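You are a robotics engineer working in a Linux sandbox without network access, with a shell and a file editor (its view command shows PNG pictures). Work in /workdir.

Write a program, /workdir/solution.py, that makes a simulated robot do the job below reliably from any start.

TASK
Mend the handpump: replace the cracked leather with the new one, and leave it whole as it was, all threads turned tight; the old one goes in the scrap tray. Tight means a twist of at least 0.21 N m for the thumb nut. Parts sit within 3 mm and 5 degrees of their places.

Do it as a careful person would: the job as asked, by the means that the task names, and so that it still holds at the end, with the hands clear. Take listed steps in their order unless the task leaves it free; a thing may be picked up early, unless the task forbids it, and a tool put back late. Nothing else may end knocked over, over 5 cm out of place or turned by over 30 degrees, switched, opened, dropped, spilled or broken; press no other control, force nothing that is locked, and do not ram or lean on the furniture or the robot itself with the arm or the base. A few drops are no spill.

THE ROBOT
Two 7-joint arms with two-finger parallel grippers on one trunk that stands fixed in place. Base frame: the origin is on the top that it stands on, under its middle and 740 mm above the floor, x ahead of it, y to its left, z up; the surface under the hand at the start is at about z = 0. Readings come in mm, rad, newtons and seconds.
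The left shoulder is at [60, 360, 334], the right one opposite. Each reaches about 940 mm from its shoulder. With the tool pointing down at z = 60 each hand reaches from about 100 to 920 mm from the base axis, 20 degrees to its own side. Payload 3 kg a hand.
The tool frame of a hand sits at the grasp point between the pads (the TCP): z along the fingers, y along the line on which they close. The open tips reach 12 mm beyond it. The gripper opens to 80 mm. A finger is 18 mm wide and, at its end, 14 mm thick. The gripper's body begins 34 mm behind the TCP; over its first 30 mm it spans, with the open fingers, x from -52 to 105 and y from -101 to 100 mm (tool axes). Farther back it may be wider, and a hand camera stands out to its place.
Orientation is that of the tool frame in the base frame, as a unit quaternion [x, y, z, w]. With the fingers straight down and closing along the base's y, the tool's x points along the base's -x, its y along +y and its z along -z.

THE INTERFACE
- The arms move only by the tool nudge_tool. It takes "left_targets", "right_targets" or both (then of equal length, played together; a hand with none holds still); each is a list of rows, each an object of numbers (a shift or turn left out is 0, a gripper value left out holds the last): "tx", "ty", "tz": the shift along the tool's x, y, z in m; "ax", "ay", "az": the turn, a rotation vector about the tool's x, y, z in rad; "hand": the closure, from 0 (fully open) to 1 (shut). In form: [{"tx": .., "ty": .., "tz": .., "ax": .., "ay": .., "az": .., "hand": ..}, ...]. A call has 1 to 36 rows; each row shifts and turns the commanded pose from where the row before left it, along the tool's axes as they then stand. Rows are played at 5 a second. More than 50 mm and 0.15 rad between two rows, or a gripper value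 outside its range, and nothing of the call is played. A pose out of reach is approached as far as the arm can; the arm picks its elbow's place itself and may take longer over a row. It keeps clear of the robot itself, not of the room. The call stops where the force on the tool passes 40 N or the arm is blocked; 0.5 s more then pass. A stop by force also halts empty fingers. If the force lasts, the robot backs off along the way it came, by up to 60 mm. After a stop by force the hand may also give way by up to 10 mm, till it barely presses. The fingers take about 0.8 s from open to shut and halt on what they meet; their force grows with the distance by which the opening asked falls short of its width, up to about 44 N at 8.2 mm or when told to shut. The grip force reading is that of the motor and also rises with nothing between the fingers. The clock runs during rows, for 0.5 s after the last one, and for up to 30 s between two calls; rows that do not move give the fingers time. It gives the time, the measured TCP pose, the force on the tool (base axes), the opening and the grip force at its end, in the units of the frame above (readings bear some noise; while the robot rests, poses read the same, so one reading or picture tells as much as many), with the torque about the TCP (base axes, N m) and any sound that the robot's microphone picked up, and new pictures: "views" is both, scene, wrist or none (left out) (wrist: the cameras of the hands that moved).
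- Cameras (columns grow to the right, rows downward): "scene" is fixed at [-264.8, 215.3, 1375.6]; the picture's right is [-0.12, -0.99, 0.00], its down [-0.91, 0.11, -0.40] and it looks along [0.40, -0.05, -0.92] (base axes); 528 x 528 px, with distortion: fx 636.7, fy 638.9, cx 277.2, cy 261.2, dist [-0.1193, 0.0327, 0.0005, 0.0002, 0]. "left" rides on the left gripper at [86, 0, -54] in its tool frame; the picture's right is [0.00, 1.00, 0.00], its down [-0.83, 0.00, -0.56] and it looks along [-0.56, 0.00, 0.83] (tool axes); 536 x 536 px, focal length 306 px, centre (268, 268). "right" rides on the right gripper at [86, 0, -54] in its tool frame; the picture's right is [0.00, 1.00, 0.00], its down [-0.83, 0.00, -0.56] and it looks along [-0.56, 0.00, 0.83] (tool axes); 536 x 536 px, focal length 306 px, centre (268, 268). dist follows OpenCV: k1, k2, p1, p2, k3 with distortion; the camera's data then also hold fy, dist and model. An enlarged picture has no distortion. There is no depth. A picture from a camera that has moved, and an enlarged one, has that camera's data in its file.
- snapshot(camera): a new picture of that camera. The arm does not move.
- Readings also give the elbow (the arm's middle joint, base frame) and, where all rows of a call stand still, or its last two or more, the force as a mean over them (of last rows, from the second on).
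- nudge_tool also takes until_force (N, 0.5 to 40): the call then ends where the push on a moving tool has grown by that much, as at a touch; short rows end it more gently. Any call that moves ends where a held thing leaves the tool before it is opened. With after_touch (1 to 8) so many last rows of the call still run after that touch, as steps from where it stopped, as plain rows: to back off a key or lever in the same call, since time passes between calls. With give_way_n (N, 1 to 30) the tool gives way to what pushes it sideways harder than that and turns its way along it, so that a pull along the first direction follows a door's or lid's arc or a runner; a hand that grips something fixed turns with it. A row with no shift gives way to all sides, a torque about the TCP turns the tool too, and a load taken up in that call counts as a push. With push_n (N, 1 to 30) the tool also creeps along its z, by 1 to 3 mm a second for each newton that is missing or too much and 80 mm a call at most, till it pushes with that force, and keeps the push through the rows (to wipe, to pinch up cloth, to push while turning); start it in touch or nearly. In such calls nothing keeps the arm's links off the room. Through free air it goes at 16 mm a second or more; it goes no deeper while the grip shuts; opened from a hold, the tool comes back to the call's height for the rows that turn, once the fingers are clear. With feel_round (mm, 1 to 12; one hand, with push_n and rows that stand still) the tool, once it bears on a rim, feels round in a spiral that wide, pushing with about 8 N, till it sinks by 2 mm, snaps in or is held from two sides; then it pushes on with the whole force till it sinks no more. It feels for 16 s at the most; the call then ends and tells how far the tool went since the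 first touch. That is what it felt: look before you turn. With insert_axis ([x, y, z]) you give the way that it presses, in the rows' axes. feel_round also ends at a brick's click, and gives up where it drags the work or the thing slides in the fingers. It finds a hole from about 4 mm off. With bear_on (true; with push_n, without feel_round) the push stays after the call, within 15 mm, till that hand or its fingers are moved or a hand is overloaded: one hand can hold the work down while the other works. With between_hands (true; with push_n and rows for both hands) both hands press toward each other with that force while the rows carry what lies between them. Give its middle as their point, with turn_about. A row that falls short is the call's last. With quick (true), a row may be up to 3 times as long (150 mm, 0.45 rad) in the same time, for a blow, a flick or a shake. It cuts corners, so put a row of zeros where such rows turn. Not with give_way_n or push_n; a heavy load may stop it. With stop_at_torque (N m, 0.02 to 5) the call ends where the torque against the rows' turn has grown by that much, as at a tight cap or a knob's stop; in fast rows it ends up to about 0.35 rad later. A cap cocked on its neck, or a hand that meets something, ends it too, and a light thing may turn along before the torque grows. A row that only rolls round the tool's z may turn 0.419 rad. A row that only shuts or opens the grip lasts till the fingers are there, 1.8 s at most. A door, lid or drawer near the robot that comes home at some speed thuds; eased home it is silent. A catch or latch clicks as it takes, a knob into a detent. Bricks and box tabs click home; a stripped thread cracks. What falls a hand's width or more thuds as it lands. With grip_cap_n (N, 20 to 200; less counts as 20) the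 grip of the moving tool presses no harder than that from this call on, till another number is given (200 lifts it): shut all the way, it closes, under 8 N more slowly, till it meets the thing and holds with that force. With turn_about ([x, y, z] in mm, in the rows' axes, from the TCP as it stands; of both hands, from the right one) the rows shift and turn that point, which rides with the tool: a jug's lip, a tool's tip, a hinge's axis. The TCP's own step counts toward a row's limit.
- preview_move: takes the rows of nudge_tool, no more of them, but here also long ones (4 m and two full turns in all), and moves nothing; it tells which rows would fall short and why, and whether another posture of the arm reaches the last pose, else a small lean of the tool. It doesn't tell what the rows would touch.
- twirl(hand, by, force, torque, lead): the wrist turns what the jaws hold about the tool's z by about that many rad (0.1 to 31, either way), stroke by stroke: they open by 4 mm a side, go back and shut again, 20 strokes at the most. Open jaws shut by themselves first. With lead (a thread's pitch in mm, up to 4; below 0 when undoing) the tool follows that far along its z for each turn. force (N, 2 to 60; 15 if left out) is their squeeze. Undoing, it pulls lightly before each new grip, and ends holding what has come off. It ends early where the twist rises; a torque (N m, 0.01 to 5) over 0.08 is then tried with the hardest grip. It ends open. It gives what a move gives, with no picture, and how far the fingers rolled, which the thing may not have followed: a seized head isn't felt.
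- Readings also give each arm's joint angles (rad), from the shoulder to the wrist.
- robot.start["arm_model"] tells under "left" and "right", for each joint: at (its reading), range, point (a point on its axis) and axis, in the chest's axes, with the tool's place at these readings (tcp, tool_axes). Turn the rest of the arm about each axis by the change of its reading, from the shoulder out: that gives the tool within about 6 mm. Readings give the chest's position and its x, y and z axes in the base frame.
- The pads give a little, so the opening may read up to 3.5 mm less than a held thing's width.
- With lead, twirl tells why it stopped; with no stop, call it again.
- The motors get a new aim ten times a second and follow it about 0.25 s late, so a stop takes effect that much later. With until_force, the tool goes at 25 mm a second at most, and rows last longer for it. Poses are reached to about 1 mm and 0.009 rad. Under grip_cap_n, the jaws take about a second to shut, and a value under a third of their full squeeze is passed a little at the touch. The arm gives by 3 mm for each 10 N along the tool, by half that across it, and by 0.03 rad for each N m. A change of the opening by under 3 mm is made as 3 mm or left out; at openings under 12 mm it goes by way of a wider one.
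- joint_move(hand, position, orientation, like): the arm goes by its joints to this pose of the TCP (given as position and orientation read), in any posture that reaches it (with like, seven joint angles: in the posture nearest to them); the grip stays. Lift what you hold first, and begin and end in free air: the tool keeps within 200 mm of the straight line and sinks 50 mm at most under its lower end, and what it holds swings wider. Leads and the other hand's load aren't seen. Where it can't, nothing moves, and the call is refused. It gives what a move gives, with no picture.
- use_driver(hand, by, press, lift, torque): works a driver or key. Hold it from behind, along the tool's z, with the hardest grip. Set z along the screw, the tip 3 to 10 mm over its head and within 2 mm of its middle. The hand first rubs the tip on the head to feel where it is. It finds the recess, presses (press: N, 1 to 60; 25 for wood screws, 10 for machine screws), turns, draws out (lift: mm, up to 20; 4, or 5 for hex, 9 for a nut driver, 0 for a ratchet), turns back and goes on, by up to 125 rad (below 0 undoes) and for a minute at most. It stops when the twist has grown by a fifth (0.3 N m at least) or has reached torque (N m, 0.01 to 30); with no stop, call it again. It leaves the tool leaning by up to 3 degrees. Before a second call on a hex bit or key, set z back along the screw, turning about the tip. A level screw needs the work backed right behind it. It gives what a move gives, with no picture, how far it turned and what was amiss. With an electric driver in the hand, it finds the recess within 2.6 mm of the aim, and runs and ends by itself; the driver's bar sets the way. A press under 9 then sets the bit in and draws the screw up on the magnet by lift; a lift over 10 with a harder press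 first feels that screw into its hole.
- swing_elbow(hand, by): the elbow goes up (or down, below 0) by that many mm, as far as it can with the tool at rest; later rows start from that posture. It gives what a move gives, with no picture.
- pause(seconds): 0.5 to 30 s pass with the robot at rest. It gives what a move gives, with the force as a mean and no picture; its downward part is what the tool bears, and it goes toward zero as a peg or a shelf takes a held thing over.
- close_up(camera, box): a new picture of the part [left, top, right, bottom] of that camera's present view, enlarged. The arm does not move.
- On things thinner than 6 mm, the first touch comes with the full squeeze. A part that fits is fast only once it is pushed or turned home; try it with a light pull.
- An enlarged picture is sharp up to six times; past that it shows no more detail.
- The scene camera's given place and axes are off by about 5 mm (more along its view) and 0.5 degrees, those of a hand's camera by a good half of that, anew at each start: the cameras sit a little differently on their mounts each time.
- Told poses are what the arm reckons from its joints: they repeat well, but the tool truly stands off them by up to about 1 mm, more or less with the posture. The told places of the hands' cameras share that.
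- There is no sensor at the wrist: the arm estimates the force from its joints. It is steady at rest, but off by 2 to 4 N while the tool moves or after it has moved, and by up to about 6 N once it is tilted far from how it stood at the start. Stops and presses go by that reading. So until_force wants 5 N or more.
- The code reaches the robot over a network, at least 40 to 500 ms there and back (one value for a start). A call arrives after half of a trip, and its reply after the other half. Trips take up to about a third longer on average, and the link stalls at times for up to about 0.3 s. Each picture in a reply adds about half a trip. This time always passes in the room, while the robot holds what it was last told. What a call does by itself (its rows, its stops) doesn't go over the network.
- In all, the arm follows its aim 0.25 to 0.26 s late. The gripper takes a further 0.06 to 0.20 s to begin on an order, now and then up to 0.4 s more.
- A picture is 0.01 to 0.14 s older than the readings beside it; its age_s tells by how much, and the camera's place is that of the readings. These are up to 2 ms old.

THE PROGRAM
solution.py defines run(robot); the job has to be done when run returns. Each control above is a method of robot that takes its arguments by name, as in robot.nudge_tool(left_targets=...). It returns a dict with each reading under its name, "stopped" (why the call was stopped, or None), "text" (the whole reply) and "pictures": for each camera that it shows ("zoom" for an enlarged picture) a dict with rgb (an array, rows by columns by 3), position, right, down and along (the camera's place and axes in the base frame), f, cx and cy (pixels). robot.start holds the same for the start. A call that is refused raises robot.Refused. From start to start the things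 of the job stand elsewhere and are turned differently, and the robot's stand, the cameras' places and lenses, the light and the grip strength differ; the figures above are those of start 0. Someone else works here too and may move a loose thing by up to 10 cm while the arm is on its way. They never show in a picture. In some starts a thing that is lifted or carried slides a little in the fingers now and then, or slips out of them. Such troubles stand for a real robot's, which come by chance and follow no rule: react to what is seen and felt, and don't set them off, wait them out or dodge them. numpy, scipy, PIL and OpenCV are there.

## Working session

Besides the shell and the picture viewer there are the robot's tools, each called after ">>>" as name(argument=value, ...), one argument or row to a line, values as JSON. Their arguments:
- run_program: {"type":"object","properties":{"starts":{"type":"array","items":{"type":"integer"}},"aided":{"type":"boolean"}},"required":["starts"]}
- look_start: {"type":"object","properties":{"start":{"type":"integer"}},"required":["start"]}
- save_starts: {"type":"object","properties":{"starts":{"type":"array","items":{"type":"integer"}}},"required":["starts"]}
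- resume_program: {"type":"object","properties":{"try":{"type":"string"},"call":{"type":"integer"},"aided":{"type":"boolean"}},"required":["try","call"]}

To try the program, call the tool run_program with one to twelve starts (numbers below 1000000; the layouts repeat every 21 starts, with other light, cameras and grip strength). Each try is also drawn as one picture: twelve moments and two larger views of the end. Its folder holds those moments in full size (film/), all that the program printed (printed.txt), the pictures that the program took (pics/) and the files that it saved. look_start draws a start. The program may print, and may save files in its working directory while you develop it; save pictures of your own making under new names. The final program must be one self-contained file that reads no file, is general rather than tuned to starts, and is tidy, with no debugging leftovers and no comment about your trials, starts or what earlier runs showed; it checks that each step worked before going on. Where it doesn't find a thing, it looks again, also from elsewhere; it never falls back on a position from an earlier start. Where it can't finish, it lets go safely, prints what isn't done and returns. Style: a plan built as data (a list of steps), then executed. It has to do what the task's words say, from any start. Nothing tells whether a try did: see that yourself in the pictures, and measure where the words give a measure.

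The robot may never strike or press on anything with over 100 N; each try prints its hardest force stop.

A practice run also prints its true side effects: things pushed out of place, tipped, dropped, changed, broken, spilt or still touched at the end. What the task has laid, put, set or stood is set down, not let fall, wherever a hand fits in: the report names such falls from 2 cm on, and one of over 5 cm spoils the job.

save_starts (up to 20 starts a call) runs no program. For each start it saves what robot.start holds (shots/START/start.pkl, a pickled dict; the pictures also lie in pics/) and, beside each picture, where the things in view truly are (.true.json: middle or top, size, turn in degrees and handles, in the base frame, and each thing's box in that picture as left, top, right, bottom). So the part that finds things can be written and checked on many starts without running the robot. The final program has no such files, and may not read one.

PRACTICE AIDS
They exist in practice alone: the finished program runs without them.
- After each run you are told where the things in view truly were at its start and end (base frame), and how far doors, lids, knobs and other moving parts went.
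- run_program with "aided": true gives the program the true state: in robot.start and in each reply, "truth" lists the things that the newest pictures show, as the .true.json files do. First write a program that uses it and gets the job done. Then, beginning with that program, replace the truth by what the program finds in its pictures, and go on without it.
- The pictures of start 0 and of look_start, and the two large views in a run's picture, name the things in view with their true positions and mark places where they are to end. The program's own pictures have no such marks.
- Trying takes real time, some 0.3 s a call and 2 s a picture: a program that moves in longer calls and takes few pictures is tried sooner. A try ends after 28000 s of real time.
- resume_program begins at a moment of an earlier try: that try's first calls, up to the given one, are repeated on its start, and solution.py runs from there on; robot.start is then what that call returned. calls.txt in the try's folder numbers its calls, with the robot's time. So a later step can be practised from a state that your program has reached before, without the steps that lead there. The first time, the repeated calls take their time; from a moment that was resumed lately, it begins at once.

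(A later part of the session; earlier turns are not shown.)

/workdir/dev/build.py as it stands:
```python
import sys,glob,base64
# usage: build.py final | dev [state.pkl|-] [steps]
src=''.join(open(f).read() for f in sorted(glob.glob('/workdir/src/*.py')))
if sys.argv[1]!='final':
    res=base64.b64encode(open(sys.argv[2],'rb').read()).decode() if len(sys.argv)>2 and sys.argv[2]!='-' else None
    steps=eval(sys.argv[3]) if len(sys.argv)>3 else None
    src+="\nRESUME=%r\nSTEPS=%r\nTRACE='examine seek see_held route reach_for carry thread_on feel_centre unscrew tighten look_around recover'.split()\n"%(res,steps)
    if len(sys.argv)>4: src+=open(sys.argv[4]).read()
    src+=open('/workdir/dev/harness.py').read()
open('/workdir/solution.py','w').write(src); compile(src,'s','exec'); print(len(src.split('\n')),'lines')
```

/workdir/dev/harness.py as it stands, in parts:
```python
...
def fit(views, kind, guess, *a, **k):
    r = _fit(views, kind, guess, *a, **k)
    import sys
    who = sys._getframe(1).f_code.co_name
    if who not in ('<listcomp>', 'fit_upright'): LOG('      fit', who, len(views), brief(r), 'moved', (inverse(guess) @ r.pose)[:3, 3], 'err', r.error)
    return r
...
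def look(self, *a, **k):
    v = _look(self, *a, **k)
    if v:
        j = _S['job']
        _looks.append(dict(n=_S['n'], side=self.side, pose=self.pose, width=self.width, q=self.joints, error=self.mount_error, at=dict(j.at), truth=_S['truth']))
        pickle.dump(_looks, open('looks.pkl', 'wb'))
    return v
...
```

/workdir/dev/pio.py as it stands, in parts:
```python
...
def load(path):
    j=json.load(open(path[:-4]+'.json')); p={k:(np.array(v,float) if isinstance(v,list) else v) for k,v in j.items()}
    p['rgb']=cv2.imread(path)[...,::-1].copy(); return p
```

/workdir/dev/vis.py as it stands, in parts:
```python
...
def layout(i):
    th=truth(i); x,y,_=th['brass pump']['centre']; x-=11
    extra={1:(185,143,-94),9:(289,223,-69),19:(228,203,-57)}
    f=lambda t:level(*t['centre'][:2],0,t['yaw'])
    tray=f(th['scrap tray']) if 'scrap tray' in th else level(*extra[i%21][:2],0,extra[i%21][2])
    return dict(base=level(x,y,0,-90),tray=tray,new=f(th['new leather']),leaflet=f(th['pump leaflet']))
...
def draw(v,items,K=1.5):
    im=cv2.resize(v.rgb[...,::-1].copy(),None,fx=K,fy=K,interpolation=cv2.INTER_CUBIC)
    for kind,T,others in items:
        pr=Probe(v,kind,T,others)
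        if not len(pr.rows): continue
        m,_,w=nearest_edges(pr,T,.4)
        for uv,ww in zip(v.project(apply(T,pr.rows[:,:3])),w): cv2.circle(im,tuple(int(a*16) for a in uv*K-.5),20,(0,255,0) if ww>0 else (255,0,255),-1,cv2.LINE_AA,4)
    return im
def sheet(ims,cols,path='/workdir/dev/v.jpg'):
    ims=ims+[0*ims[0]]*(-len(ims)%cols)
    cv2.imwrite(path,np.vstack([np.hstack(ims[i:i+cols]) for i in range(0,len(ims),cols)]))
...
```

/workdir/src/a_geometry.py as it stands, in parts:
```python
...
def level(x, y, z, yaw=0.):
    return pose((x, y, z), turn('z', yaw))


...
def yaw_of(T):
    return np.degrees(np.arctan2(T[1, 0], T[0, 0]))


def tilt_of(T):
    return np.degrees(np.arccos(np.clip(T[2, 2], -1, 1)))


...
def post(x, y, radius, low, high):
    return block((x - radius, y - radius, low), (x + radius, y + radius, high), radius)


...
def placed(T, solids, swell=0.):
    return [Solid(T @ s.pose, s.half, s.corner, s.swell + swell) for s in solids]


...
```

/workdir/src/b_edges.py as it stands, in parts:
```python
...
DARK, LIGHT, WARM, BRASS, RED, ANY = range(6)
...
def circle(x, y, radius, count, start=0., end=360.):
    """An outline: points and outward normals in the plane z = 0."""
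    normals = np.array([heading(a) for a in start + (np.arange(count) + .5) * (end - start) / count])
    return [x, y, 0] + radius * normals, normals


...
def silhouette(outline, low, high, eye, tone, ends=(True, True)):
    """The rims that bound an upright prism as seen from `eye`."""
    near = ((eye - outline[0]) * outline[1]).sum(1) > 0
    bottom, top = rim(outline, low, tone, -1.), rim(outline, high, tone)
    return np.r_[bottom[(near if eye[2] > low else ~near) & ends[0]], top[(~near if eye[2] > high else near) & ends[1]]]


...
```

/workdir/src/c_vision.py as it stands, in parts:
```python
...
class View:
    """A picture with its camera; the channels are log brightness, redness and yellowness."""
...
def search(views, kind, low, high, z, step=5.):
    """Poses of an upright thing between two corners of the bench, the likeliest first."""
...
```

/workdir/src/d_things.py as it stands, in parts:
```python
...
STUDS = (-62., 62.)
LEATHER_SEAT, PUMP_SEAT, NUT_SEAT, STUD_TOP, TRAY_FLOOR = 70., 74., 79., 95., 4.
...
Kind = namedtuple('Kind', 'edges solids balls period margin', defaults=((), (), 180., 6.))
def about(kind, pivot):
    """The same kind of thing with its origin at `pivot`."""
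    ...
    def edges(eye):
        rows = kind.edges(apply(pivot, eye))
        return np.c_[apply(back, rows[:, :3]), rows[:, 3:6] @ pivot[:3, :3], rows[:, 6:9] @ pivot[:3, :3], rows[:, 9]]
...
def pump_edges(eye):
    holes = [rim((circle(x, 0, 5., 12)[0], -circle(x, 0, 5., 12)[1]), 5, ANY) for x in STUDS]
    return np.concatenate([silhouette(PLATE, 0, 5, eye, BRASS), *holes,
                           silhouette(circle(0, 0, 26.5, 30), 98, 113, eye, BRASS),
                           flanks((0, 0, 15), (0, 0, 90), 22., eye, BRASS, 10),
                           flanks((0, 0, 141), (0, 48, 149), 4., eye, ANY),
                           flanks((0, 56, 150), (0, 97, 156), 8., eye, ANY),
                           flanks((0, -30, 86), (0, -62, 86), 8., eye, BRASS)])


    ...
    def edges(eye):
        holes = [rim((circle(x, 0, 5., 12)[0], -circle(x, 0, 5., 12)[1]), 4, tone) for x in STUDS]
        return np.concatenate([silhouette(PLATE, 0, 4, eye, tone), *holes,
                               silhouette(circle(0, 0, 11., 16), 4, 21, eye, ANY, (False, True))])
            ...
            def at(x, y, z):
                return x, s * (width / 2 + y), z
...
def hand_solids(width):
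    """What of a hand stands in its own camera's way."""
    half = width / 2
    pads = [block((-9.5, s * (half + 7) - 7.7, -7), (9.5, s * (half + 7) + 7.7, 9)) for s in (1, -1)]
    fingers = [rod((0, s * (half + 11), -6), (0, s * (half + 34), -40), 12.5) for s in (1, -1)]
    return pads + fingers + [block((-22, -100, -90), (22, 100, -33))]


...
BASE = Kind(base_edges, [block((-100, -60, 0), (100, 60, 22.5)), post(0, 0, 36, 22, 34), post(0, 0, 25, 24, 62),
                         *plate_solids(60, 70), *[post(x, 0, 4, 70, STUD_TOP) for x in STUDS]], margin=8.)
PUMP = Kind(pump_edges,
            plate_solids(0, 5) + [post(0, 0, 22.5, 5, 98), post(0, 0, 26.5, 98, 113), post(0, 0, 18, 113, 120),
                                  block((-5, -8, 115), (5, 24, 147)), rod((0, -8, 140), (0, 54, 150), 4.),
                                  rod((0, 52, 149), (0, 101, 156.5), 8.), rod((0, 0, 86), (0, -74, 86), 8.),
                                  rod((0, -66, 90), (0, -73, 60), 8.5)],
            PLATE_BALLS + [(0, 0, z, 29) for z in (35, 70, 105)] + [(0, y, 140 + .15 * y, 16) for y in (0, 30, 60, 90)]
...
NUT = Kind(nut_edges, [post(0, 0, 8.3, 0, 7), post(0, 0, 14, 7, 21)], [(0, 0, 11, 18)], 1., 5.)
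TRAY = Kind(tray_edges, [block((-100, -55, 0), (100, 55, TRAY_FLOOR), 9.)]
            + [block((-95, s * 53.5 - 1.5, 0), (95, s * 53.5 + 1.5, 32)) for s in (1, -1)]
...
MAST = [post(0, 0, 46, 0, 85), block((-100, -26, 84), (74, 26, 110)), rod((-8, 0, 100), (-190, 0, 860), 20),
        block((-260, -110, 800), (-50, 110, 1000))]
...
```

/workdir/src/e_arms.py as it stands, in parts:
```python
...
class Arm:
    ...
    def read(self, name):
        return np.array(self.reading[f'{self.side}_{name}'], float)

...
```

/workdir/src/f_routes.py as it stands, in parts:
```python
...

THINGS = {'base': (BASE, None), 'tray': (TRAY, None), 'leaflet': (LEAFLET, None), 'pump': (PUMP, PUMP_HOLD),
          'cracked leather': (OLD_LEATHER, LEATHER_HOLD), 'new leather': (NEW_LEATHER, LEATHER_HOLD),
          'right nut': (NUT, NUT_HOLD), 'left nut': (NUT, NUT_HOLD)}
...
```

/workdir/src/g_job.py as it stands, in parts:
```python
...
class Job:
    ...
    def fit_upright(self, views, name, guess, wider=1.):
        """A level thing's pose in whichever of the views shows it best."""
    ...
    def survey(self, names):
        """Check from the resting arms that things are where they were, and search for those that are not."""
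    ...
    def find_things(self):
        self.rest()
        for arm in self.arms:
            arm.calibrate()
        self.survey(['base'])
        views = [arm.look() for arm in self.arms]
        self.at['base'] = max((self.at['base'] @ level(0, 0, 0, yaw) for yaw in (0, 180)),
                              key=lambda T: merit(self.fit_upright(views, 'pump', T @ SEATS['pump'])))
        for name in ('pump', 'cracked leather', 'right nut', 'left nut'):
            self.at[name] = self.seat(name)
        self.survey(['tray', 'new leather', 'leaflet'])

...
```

```bash
cd /workdir; python3 - <<'E'
s=open('/workdir/src/d_things.py').read()
s=s.replace('''TRAY = Kind(tray_edges''','''ASSEMBLY = [BASE, about(PUMP, level(0, 0, -PUMP_SEAT)), *[about(NUT, level(x, 0, -NUT_SEAT)) for x in STUDS]]
HANDPUMP = Kind(lambda eye: np.concatenate([part.edges(eye) for part in ASSEMBLY]),
                [s for part in ASSEMBLY for s in part.solids], period=360., margin=7.)
TRAY = Kind(tray_edges''')
s=s.replace("silhouette(circle(0, 0, 26.5, 30), 98, 113, eye, BRASS)","silhouette(circle(0, 0, 26.5, 30), 101, 116, eye, BRASS)")
s=s.replace("post(0, 0, 22.5, 5, 98), post(0, 0, 26.5, 98, 113), post(0, 0, 18, 113, 120)","post(0, 0, 22.5, 5, 101), post(0, 0, 26.5, 101, 116), post(0, 0, 18, 116, 122)")
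open('/workdir/src/d_things.py','w').write(s)
s=open('/workdir/src/f_routes.py').read()
s=s.replace("THINGS = {'base': (BASE, None),","THINGS = {'handpump': (HANDPUMP, None), 'base': (BASE, None),")
open('/workdir/src/f_routes.py','w').write(s)
s=open('/workdir/src/g_job.py').read()
a=s.index("        self.survey(['base'])"); b=s.index("        for name in ('pump', 'cracked leather', 'right")
s=s[:a]+'''        self.survey(['handpump'])
        views, found = [arm.look() for arm in self.arms], self.at.pop('handpump')
        self.at['base'] = max((self.fit_upright(views, 'handpump', found @ level(0, 0, 0, yaw)) for yaw in (0, 180)), key=merit).pose
'''+s[b:]
open('/workdir/src/g_job.py','w').write(s)
E
cat > dev/rep.py <<'E'
exec(open('/workdir/dev/vis.py').read())
for f in ('e_arms','f_routes','g_job'): exec(compile(open(f'/workdir/src/{f}.py').read(),f,'exec'))
def looks(run): return {d['n']:d for d in pickle.load(open(f'{run}/looks.pkl','rb'))}
def rview(run,n):
    d=looks(run)[n]; p=load(sorted(glob.glob(f'{run}/pics/{n:03d}_*.png'))[0]); v=View(p,d['error'],placed(d['pose'],hand_solids(d['width']))); v.rgb=p['rgb']; v.d=d; return v
def P(T): return '(%.1f %.1f %.1f y%.1f t%.1f)' % (*T[:3, 3], yaw_of(T), tilt_of(T))
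def others(at,*but): return MAST+[s for n,T in at.items() if n not in but for s in placed(T,THINGS[n][0].solids)]
E
cat > dev/t6.py <<'E'
exec(open('/workdir/dev/rep.py').read())
ims=[]
for i in (0,1,4):
    run=f'runs/010_start{i}'; L=looks(run); ns=sorted(L)[2:4]; vs=[rview(run,n) for n in ns]
    c=search(vs,HANDPUMP,(-100,-560),(640,560),0)
    for T in c[:3]:
        print(i,P(T),['%s %.2f %d'%(P(f.pose),f.share,f.count) for f in [fit([v],HANDPUMP,T@level(0,0,0,y),(9,9,0,0,0,7),(7,7,.01,.01,.01,6),MAST) for v in vs for y in (0,180)]])
    ims+=[draw(v,[(HANDPUMP,fit([v],HANDPUMP,layout(i)['base'],(6,6,0,0,0,3),(7,7,.01,.01,.01,6)).pose,[])],1.1) for v in vs]
sheet(ims,3)
E
python3 dev/t6.py; python3 dev/build.py dev
```

```text
0 (185.0 70.0 0.0 y-82.5 t0.0) ['(179.2 81.3 0.0 y-90.2 t0.0) 0.56 140', '(178.8 80.7 0.0 y91.1 t0.0) 0.47 116', '(195.9 81.3 -0.0 y-89.7 t0.0) 0.69 164', '(195.8 81.6 -0.0 y90.1 t0.0) 0.63 142']
0 (170.0 -5.0 0.0 y-112.5 t0.0) ['(162.3 -0.5 -0.0 y-111.4 t0.0) 0.21 54', '(181.3 3.4 0.0 y65.2 t0.0) 0.25 59', '(176.7 0.4 0.0 y-111.1 t0.0) 0.21 52', '(181.5 -2.7 0.0 y73.8 t0.0) 0.19 48']
0 (195.0 140.0 0.0 y-90.0 t0.0) ['(185.3 135.0 -0.0 y-93.5 t0.0) 0.21 54', '(185.1 140.3 -0.0 y85.7 t0.0) 0.19 47', '(196.2 127.7 0.0 y-90.4 t0.0) 0.22 53', '(195.4 132.2 0.0 y93.0 t0.0) 0.20 49']
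1 (185.0 -80.0 0.0 y-90.0 t0.0) ['(185.5 -68.4 0.0 y-89.9 t0.0) 0.76 181', '(185.9 -71.6 0.0 y90.4 t0.0) 0.69 157', '(184.5 -75.6 0.0 y-89.7 t0.0) 0.72 181', '(184.8 -71.4 0.0 y90.1 t0.0) 0.67 165']
1 (185.0 -130.0 0.0 y-97.5 t0.0) ['(189.5 -120.8 -0.0 y-98.5 t0.0) 0.19 47', '(187.6 -129.1 -0.0 y84.9 t0.0) 0.22 54', '(181.4 -119.6 -0.0 y-99.7 t0.0) 0.20 50', '(177.1 -125.7 0.0 y77.8 t0.0) 0.22 53']
1 (170.0 60.0 0.0 y-75.0 t0.0) ['(166.9 69.6 0.0 y-76.1 t0.0) 0.16 40', '(171.6 63.5 -0.0 y105.6 t0.0) 0.17 43', '(167.6 58.2 -0.0 y-74.9 t0.0) 0.20 50', '(168.0 58.0 -0.0 y105.7 t0.0) 0.17 40']
4 (190.0 35.0 0.0 y-90.0 t0.0) ['(194.9 29.0 0.0 y-89.4 t0.0) 0.67 170', '(195.2 28.8 0.0 y90.6 t0.0) 0.62 153', '(183.0 32.3 0.0 y-89.6 t0.0) 0.72 174', '(183.2 34.7 0.0 y90.5 t0.0) 0.58 132']
4 (435.0 -320.0 0.0 y-45.0 t0.0) ['(438.0 -324.0 -0.0 y-44.3 t0.0) 0.19 49', '(438.8 -325.2 0.0 y136.2 t0.0) 0.21 53', '(437.8 -326.1 0.0 y-48.1 t0.0) 0.23 51', '(436.3 -326.9 0.0 y128.6 t0.0) 0.20 45']
4 (405.0 -280.0 0.0 y105.0 t0.0) ['(403.7 -276.6 -0.0 y107.0 t0.0) 0.24 66', '(403.5 -275.9 -0.0 y-73.4 t0.0) 0.23 66', '(399.5 -288.1 0.0 y102.5 t0.0) 0.25 55', '(401.1 -286.6 0.0 y-75.5 t0.0) 0.20 45']
1430 lines/workdir/src/b_edges.py:64: RuntimeWarning: divide by zero encountered in scalar divide
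  k = radius / np.linalg.norm(sight)
```

View /workdir/dev/v.jpg

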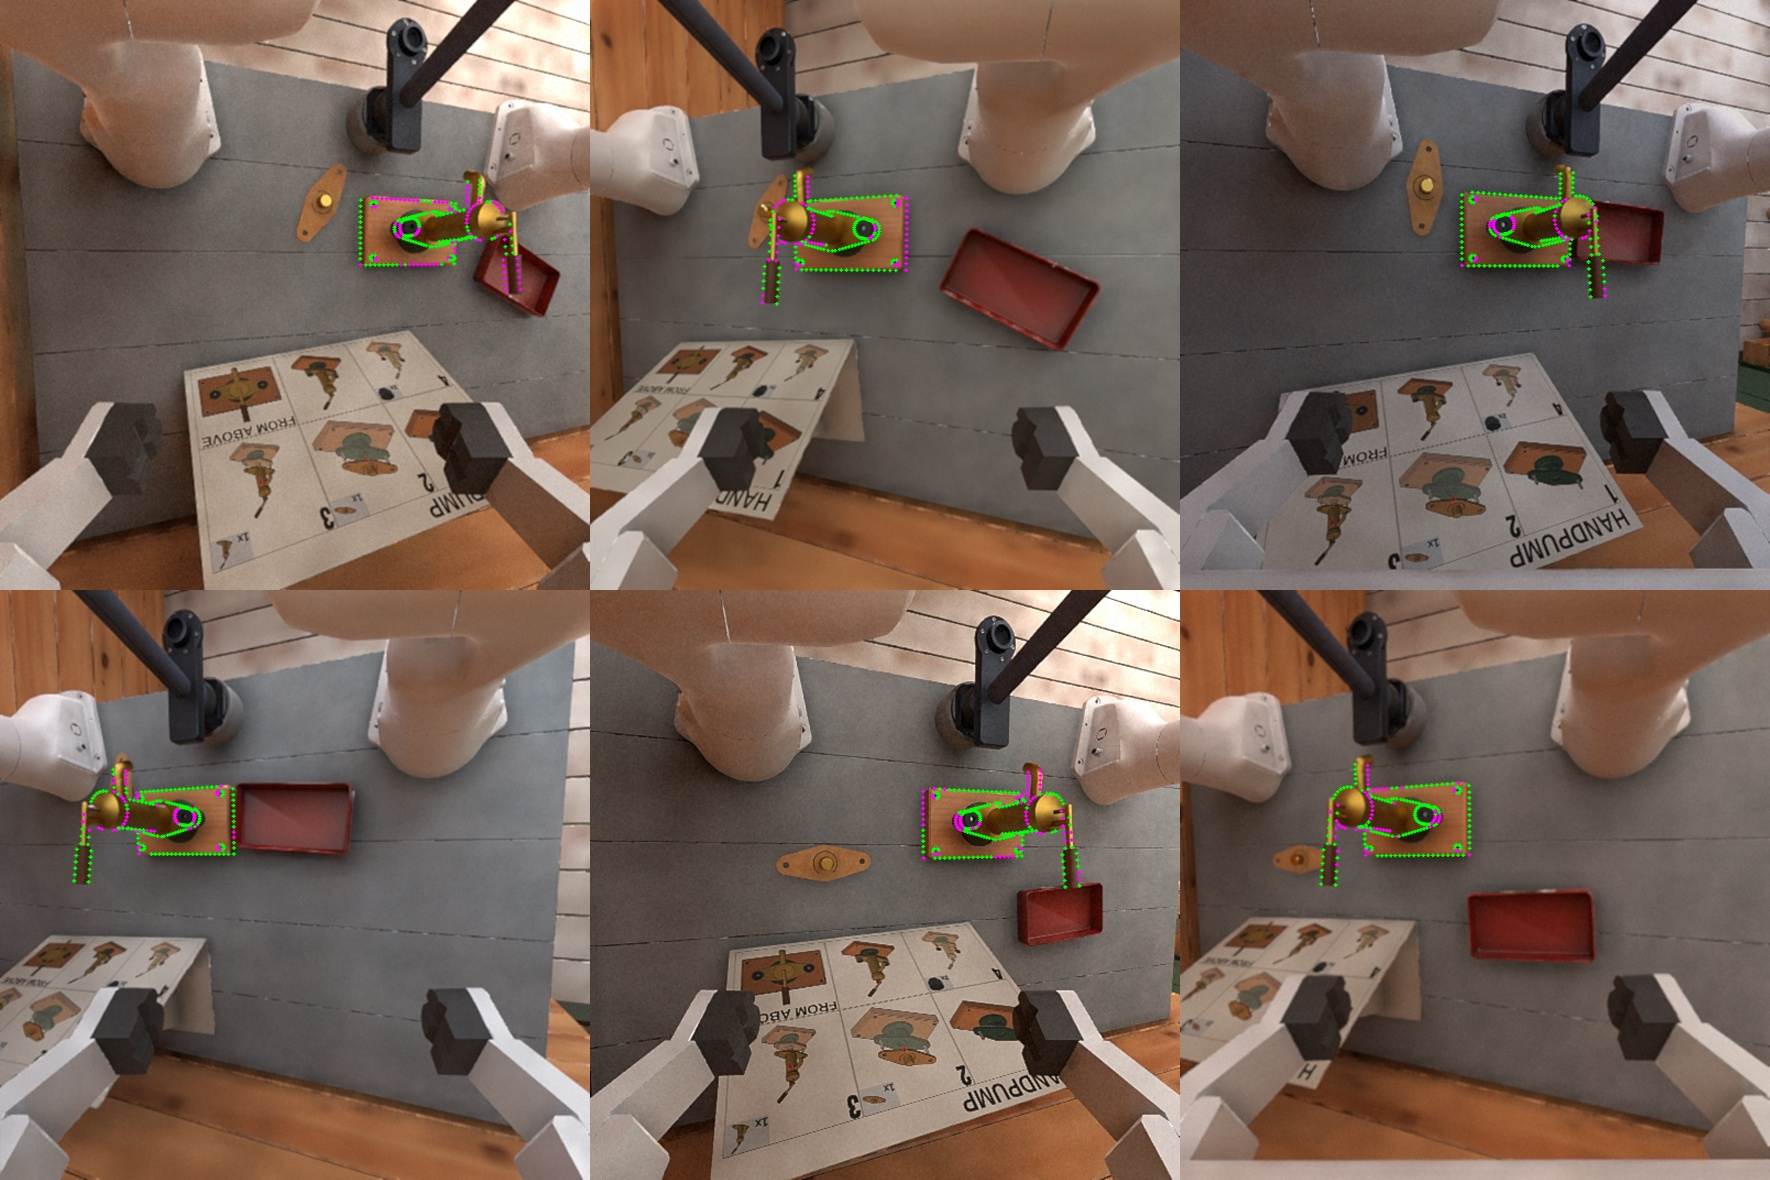

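```bash
cd /workdir; ls runs/010_start0/pics | grep png | head -12 | tr '\n' ' '; head -12 runs/010_start0/calls.txt | tr '\n' ';'; grep -E "^#(7|8|9|10|11) " runs/010_start0/log.txt | cut -c1-30
```

```text
000_left.png 000_right.png 000_scene.png 006_left.png 008_right.png 009_left.png 010_right.png 011_zoom.png 013_zoom.png 014_zoom.png 015_zoom.png 017_left.png 1 1.9 s joint_move;2 3.9 s joint_move;3 5.8 s joint_move;4 7.1 s nudge_tool;5 7.4 s snapshot;6 8.9 s nudge_tool;7 9.3 s snapshot;8 10.0 s snapshot;9 10.5 s snapshot;10 13.5 s close_up;11 14.1 s close_up;12 14.8 s close_up;#7 snaps r tNone new lea[138.0
#8 snaps l tNone new lea[138.0
#9 snaps r tNone new lea[138.0
#10 close l tNone new lea[138.
#11 close r tNone new lea[138.
```

```bash
cd /workdir && ls && wc -l src/*.py dev/*.py && cat src/a_geometry.py
```

```text
dev
pics
runs
shots
solution.py
src
start0
   172 src/a_geometry.py
    69 src/b_edges.py
   165 src/c_vision.py
   149 src/d_things.py
   291 src/e_arms.py
   103 src/f_routes.py
   368 src/g_job.py
    10 dev/build.py
    15 dev/dims.py
    16 dev/exp1.py
    16 dev/exp2.py
    24 dev/exp3.py
    28 dev/exp4.py
    15 dev/exp5.py
    20 dev/exp6.py
    35 dev/fingercal.py
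    40 dev/geo.py
   108 dev/harness.py
    85 dev/kin.py
    41 dev/lib0.py
    10 dev/mont.py
    23 dev/ortho.py
    27 dev/ov.py
     4 dev/pio.py
    48 dev/reach.py
     7 dev/rep.py
    20 dev/summ.py
    19 dev/t1.py
    11 dev/t2.py
    13 dev/t3.py
    13 dev/t4.py
    30 dev/t5.py
     9 dev/t6.py
    31 dev/vis.py
  2035 total
"""Mend the handpump.

Both thumb nuts are undone and laid on the bench, the pump is lifted off, the cracked leather goes
to the scrap tray and the new one onto the studs; then the pump and the nuts go back and the nuts
are turned tight.  Lengths are in mm and angles in degrees, except joint angles (rad).

A pose is a 4 x 4 matrix.  A stance is a pose of the tool whose jaws close level, written as
(x, y, z, azimuth, lean): the tool's x points to the azimuth, and the wrist leans that way.
"""
import itertools
from collections import namedtuple

import cv2
import numpy as np
from scipy.spatial.transform import Rotation

UP = np.array([0., 0., 1.])
SIDES = ('left', 'right')


class Trouble(Exception):
    """An attempt did not work out."""


# ---------------------------------------------------------------------------------------- geometry

def unit(v):
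    return np.asarray(v, float) / np.linalg.norm(v, axis=-1, keepdims=True)


def wrap(angle):
    return (angle + 180.) % 360. - 180.


def heading(angle):
    return np.array([np.cos(np.radians(angle)), np.sin(np.radians(angle)), 0.])


def turn(axis, angle):
    return Rotation.from_euler(axis, angle, degrees=True).as_matrix()


def pose(place=(0, 0, 0), axes=np.eye(3)):
    T = np.eye(4)
    T[:3, :3], T[:3, 3] = axes, place
    return T


def level(x, y, z, yaw=0.):
    return pose((x, y, z), turn('z', yaw))


def inverse(T):
    return pose(-T[:3, :3].T @ T[:3, 3], T[:3, :3].T)


def apply(T, points):
    return np.asarray(points, float) @ T[:3, :3].T + T[:3, 3]


def yaw_of(T):
    return np.degrees(np.arctan2(T[1, 0], T[0, 0]))


def tilt_of(T):
    return np.degrees(np.arccos(np.clip(T[2, 2], -1, 1)))


def apart(A, B):
    """Distance and angle between two poses."""
    angle = Rotation.from_matrix(A[:3, :3].T @ B[:3, :3]).magnitude()
    return np.linalg.norm(A[:3, 3] - B[:3, 3]), np.degrees(angle)


def stance(place, azimuth, lean):
    return np.array([*place, azimuth, lean], float)


def tool_pose(s):
    """The pose of a stance, or the poses of many."""
    (ca, cl), (sa, sl) = np.cos(np.radians(s.T[3:])), np.sin(np.radians(s.T[3:]))
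    zero = 0 * ca
    return np.array([[ca * cl, sa * cl, -sl, zero], [sa, -ca, zero, zero],
                     [-ca * sl, -sa * sl, -cl, zero], [*s.T[:3], zero + 1]]).T


def stance_of(T, near=0.):
    azimuth = near + wrap(np.degrees(np.arctan2(T[0, 1], -T[1, 1])) - near)
    return stance(T[:3, 3], azimuth, np.degrees(np.arctan2(-T[:3, 2] @ heading(azimuth), -T[2, 2])))


def shifted(s, by):
    return s + np.r_[by, 0., 0.]


def raised(s, height):
    return shifted(s, height * UP)


def swung(s, angle):
    return s + [0., 0., 0., angle, 0.]


def backed(s, distance):
    return shifted(s, -distance * tool_pose(s)[:3, 2])


def between(a, b, step, swing):
    """The stances after a up to b, at most `step` and `swing` apart; a and b may be many."""
    count = max(np.linalg.norm((b - a)[..., :3], axis=-1).max() / step,
                np.linalg.norm((b - a)[..., 3:], axis=-1).max() / swing)
    return np.linspace(a, b, max(1, int(np.ceil(count - 1e-6))) + 1)[1:]


# A solid is a rectangle with round corners, drawn out along its z and swollen on all sides.
Solid = namedtuple('Solid', 'pose half corner swell')


def block(low, high, corner=0., axes=np.eye(3)):
    low, high = np.array(low, float), np.array(high, float)
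    return Solid(pose((low + high) / 2, axes), (high - low) / 2, corner, 0.)


def post(x, y, radius, low, high):
    return block((x - radius, y - radius, low), (x + radius, y + radius, high), radius)


def rod(a, b, radius):
    a, b = np.array(a, float), np.array(b, float)
    axes = Rotation.align_vectors([unit(b - a)], [UP])[0].as_matrix()
    return Solid(pose((a + b) / 2, axes), np.array([radius, radius, np.linalg.norm(b - a) / 2]), radius, 0.)


def ball(centre, radius):
    return Solid(pose(centre), np.zeros(3), 0., radius)


def placed(T, solids, swell=0.):
    return [Solid(T @ s.pose, s.half, s.corner, s.swell + swell) for s in solids]


class Solids:
    """Distances from many points to the nearest of many solids."""

    def __init__(self, solids):
        poses = np.array([s.pose for s in solids], np.float32)
        self.axes = poses[:, :3, :3].transpose(1, 2, 0).reshape(3, -1)
        self.shift = np.einsum('ki,kij->jk', poses[:, :3, 3], poses[:, :3, :3]).reshape(-1)
        self.corner = np.array([s.corner for s in solids], np.float32)
        self.swell = np.array([s.swell for s in solids], np.float32)
        self.core = np.array([s.half - [s.corner, s.corner, 0] for s in solids], np.float32).T

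    def distance(self, points):
        local = points.reshape(-1, 3).astype(np.float32) @ self.axes - self.shift
        out = np.maximum(np.abs(local).reshape(len(local), 3, -1) - self.core, 0) ** 2
        side = np.maximum(np.sqrt(out[:, 0] + out[:, 1]) - self.corner, 0)
        return (np.sqrt(side ** 2 + out[:, 2]) - self.swell).min(1).reshape(points.shape[:-1])

    def hide(self, points, eye):
        """Which points lie behind a solid, seen from `eye`."""
        reach = np.linalg.norm(eye - points, axis=1)
        rays, gone = unit(eye - points), np.ones(len(points))
        hidden = np.zeros(len(points), bool)
        for _ in range(48):
            going = np.flatnonzero(~hidden & (gone < reach - 4))
            if not len(going):
                break
            free = self.distance(points[going] + gone[going, None] * rays[going])
            hidden[going] = free <= 0
            gone[going] += np.maximum(free, 1.5 + gone[going] / 30)
        return hidden
```

```bash
cd /workdir && cat src/b_edges.py src/c_vision.py
```

```text
# ------------------------------------------------------------------------------ edges of the things

# An edge is a table of rows: point, tangent, outward direction, tone.  The tone says how the
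# channels of a picture change on the way out, and how much any change at all counts.
DARK, LIGHT, WARM, BRASS, RED, ANY = range(6)
TONES = np.array([[6, 0, 0, 0], [-6, 0, 0, 0], [0, -3, -15, .25], [0, 0, -14, .5], [0, -9, 13, .15], [0, 0, 0, 1.]])
ANY_TONE = np.array([5., 14., 14.])


def edge_rows(points, tangents, outward, tone):
    points = np.asarray(points, float)
    return np.c_[points, np.broadcast_to(tangents, points.shape), np.broadcast_to(outward, points.shape),
                 np.full(len(points), tone)]


def segment(a, b, outward, tone, count=8):
    return edge_rows(np.linspace(a, b, count), unit(np.subtract(b, a)), unit(outward), tone)


def circle(x, y, radius, count, start=0., end=360.):
    """An outline: points and outward normals in the plane z = 0."""
    normals = np.array([heading(a) for a in start + (np.arange(count) + .5) * (end - start) / count])
    return [x, y, 0] + radius * normals, normals


def hull(discs, spacing):
    """The outline of a belt laid anticlockwise round discs (x, y, radius)."""
    def bearing(a, b):
        return np.degrees(np.arctan2(b[1] - a[1], b[0] - a[0]) - np.arccos((a[2] - b[2]) / np.hypot(b[0] - a[0], b[1] - a[1])))
    parts = []
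    for before, a, b in zip(np.roll(discs, 1, 0), discs, np.roll(discs, -1, 0)):
        end = bearing(a, b)
        sweep = (end - bearing(before, a)) % 360
        parts.append(circle(*a, max(1, int(np.radians(sweep) * a[2] / spacing * 1.5)), end - sweep, end))
        ends = [[d[0], d[1], 0] + d[2] * heading(end) for d in (a, b)]
        line = np.linspace(*ends, int(np.linalg.norm(ends[1] - ends[0]) / spacing) + 2)[1:-1]
        parts.append((line, np.broadcast_to(heading(end), line.shape)))
    return tuple(np.concatenate(p) for p in zip(*parts))


def rectangle(x, y, corner, spacing):
    return hull([(i * (x - corner), j * (y - corner), corner) for i, j in ((1, 1), (-1, 1), (-1, -1), (1, -1))], spacing)


def rim(outline, z, tone, way=1.):
    """An outline at the top (way 1) or the bottom (way -1) of a thing."""
    points, normals = outline
    return edge_rows(points + z * UP, np.cross(UP, normals), unit(normals + way * UP), tone)


def silhouette(outline, low, high, eye, tone, ends=(True, True)):
    """The rims that bound an upright prism as seen from `eye`."""
    near = ((eye - outline[0]) * outline[1]).sum(1) > 0
    bottom, top = rim(outline, low, tone, -1.), rim(outline, high, tone)
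    return np.r_[bottom[(near if eye[2] > low else ~near) & ends[0]], top[(~near if eye[2] > high else near) & ends[1]]]


def flanks(a, b, radius, eye, tone, count=6):
    """The two straight outlines of a cylinder from a to b."""
    a, b = np.array(a, float), np.array(b, float)
    axis = unit(b - a)
    sight = eye - a - ((eye - a) @ axis) * axis
    k = radius / np.linalg.norm(sight)
    if k > .8:
        return np.zeros((0, 10))
    normals = [k * unit(sight) + s * np.sqrt(1 - k * k) * np.cross(axis, unit(sight)) for s in (1, -1)]
    return np.concatenate([segment(a + radius * n, b + radius * n, n, tone, count) for n in normals])


# ------------------------------------------------------------------------------------------ vision

def bilinear(image, uv):
    uv = (uv - .5).astype(np.float32)
    return cv2.remap(image, uv[..., 0], uv[..., 1], cv2.INTER_LINEAR, borderMode=cv2.BORDER_REPLICATE)


class View:
    """A picture with its camera; the channels are log brightness, redness and yellowness."""

    def __init__(self, picture, mount_error=np.eye(4), screens=()):
        axes = np.array([picture['right'], picture['down'], picture['along']], float).T
        self.camera = pose(picture['position'], Rotation.from_matrix(axes).as_matrix()) @ mount_error
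        self.eye, self.screens = self.camera[:3, 3], list(screens)
        self.f, self.centre = picture['f'], np.array([picture['cx'], picture['cy']])
        self.size = np.array(picture['rgb'].shape[1::-1])
        r, g, b = cv2.split(cv2.GaussianBlur(picture['rgb'].astype(np.float32), (0, 0), .8))
        total = r + g + b + 30
        self.channels = np.dstack([np.log(total), (r - g) / total, (g - b) / total])

    def project(self, points):
        local = (points - self.eye) @ self.camera[:3, :3]
        return self.centre + self.f * local[..., :2] / np.maximum(local[..., 2:], 1.)

    def inside(self, uv, border=3.):
        return ((uv > border) & (uv < self.size - border)).all(-1)

    def shift(self, change):
        self.camera = change @ self.camera
        self.eye = self.camera[:3, 3]

    def sees(self, points, solids):
        seen = self.inside(self.project(points))
        if self.screens + solids:
            seen[seen] = ~Solids(self.screens + solids).hide(points[seen], self.eye)
        return seen

    def from_above(self, corner, step):
        """The homography from the cells of a level grid to this picture."""
        lens = np.array([[self.f, 0, self.centre[0] - .5], [0, self.f, self.centre[1] - .5], [0, 0, 1]])
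        return lens @ self.camera[:3, :3].T @ np.c_[[step, 0, 0], [0, step, 0], corner - self.eye]


def nudged(T, change):
    """The pose shifted along, and turned (in degrees) about, its own axes."""
    return T @ pose(change[:3], Rotation.from_rotvec(change[3:], degrees=True).as_matrix())


class Probe:
    """The edges of a thing that one view should show, each with a line of pixels across it."""

    def __init__(self, view, kind, T, others):
        rows = kind.edges(apply(inverse(T), view.eye))
        rows = rows[view.sees(apply(T, rows[:, :3] + 2.5 * rows[:, 6:9]), placed(T, kind.solids) + others)]
        self.view, self.rows = view, rows
        self.pixels = view.f / np.linalg.norm(apply(T, rows[:, :3]) - view.eye, axis=1)

    def scan(self, T, reach, step):
        """Edge strength at offsets (pixels) across each edge, and how the edges move with the pose."""
        def at(pose_, shift=0.):
            return self.view.project(apply(pose_, self.rows[:, :3] + shift))
        uv = at(T)
        along = unit(at(T, .2 * self.rows[:, 3:6]) - uv + 1e-9)
        across = along[:, ::-1] * [1, -1]
        across *= np.where(((at(T, .2 * self.rows[:, 6:9]) - uv) * across).sum(1) < 0, -1, 1)[:, None]
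        moves = np.stack([((at(nudged(T, .05 * e)) - uv) * across).sum(1) / .05 for e in np.eye(6)], 1)
        span = max(1, int(round(1.5 / step)))
        offsets = np.arange(-int(reach / step) - span, int(reach / step) + span + 1) * step
        line = uv[:, None] + offsets[:, None] * across[:, None]
        profile = sum(bilinear(self.view.channels, line + k * along[:, None]) for k in (-2, -1, 0, 1, 2)) / 5
        rise = profile[:, 2 * span:] - profile[:, :-2 * span]
        tone = TONES[self.rows[:, 9].astype(int)]
        signed = np.einsum('nsc,nc->ns', rise, tone[:, :3])
        strength = np.maximum(signed + tone[:, 3:] * np.linalg.norm(rise * ANY_TONE, axis=2), 0)
        return offsets[span:-span], strength * self.view.inside(line[:, span:-span], 1), moves


def capture(probes, T, spans):
    """The pose within +-spans whose edges fall best on those in the pictures."""
    free = np.flatnonzero(spans)
    cells = max(4, int(round(9000 ** (1 / len(free)) / 2)))
    cells = min(cells, 20)
    grid = np.zeros(((2 * cells + 1) ** len(free), 6), np.float32)
    grid[:, free] = list(itertools.product(*[np.linspace(-spans[i], spans[i], 2 * cells + 1) for i in free]))
    score = -.01 * ((grid[:, free] / spans[free]) ** 2).sum(1)
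    count = sum(len(p.rows) for p in probes)
    for probe in probes:
        moves = probe.scan(T, 1, 1.)[2]
        reach = min(np.percentile(np.abs(moves) @ spans, 90), 160) + 2
        offsets, strength, _ = probe.scan(T, reach, 1.)
        width = int(max(1., .3 * reach / cells)) * 2 + 1
        soft = cv2.dilate(np.tanh(strength).astype(np.float32), np.ones((1, width)))
        index = np.clip(np.rint(grid @ moves.T.astype(np.float32) - offsets[0]), 0, len(offsets) - 1).astype(int)
        score += soft[np.arange(len(soft)), index].sum(1) / count
    return nudged(T, grid[score.argmax()].astype(float))


Fit = namedtuple('Fit', 'pose share count error')


def fit(views, kind, guess, spans, slack, others=()):
    """Refine a pose by the thing's edges.

    `spans` is how far to search and `slack` how far the pose may be expected to stray, both as
    three shifts and three turns in the thing's axes.  The result tells what share of the edges in
    sight was found, and the standard error of each of the six.
    """
    T, spans, slack = guess, np.array(spans, float), np.array(slack, float)

    def probes_at(T):
        probes = [Probe(v, kind, T, list(others)) for v in views]
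        return [p for p in probes if len(p.rows)]
    for shrink in ((1., .3) if spans.any() else ()):
        probes = probes_at(T)
        if probes:
            T = capture(probes, T, spans * shrink)
    probes = probes_at(T)
    if sum(len(p.rows) for p in probes) < 12:
        return Fit(T, 0., 0, np.full(6, np.inf))
    for window in (1.2, 1.2, .8, .6, .4, .4, .3, .3):
        found = [nearest_edges(p, T, window) for p in probes]
        miss, moves, weight = (np.concatenate(part) for part in zip(*found))
        stray = inverse(guess) @ T
        stray = np.r_[stray[:3, 3], Rotation.from_matrix(stray[:3, :3]).as_rotvec(degrees=True)]
        normal = moves.T @ (moves * weight[:, None]) + np.diag(slack ** -2)
        T = nudged(T, np.linalg.solve(normal, moves.T @ (weight * miss) - stray / slack ** 2))
    return Fit(T, np.mean(weight > 0), int(np.sum(weight > 0)), np.sqrt(np.diag(np.linalg.inv(normal))))


def nearest_edges(probe, T, window):
    """Per edge point: the miss in pixels, its change with the pose, and its weight."""
    tolerance = 1.2 + window * probe.pixels
    offsets, strength, moves = probe.scan(T, tolerance.max() + 2, .5)
    low, mid, high = strength[:, :-2], strength[:, 1:-1], strength[:, 2:]
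    nearness = np.maximum(1 - (offsets[1:-1] / tolerance[:, None]) ** 2, 0)
    merit = ((mid >= low) & (mid > high) & (mid > .35)) * mid * nearness
    pick = np.arange(len(mid)), merit.argmax(1)
    bend = np.minimum(low[pick] - 2 * mid[pick] + high[pick], -1e-6)
    miss = offsets[1:-1][pick[1]] + .25 * np.clip((low[pick] - high[pick]) / bend, -1, 1)
    noise = np.hypot(.6, .25 * probe.pixels)
    return miss, moves, (merit[pick] > 0) * np.tanh(mid[pick]) * nearness[pick] ** 2 / noise ** 2



def search(views, kind, low, high, z, step=5.):
    """Poses of an upright thing between two corners of the bench, the likeliest first."""
    shape = tuple(int(n) + 1 for n in (np.subtract(high, low) / step))
    rows = kind.edges(1e6 * UP)
    rows = rows[np.linspace(0, len(rows) - 1, min(len(rows), 44)).astype(int)]
    outward = rows[:, 6:9] * [kind.margin, kind.margin, 0] / np.sqrt(.5)
    yaws = np.arange(0, kind.period, 7.5)
    score = np.zeros((len(yaws), shape[1], shape[0]), np.float32)
    for view, tone in itertools.product(views, set(rows[:, 9])):
        image = cv2.GaussianBlur(view.channels @ TONES[int(tone), :3].astype(np.float32), (0, 0), 1.)
        for (k, yaw), i in itertools.product(enumerate(yaws), np.flatnonzero(rows[:, 9] == tone)):
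            outer, inner = (cv2.warpPerspective(image, view.from_above(apply(level(*low, z, yaw), p), step), shape,
                                                flags=cv2.WARP_INVERSE_MAP | cv2.INTER_NEAREST, borderValue=np.nan)
                            for p in (rows[i, :3] + outward[i], rows[i, :3] - outward[i]))
            rise = np.clip(outer - inner, -1, 1.25) - .25
            np.add(score[k], rise, out=score[k], where=np.isfinite(rise))
    best = score.max(0)
    rows_, columns = np.nonzero((best == cv2.dilate(best, np.ones((9, 9)))) & (best > .15 * len(rows)))
    return [level(low[0] + step * c, low[1] + step * r, z, yaws[score[:, r, c].argmax()])
            for r, c in sorted(zip(rows_, columns), key=lambda cell: -best[cell])]
```

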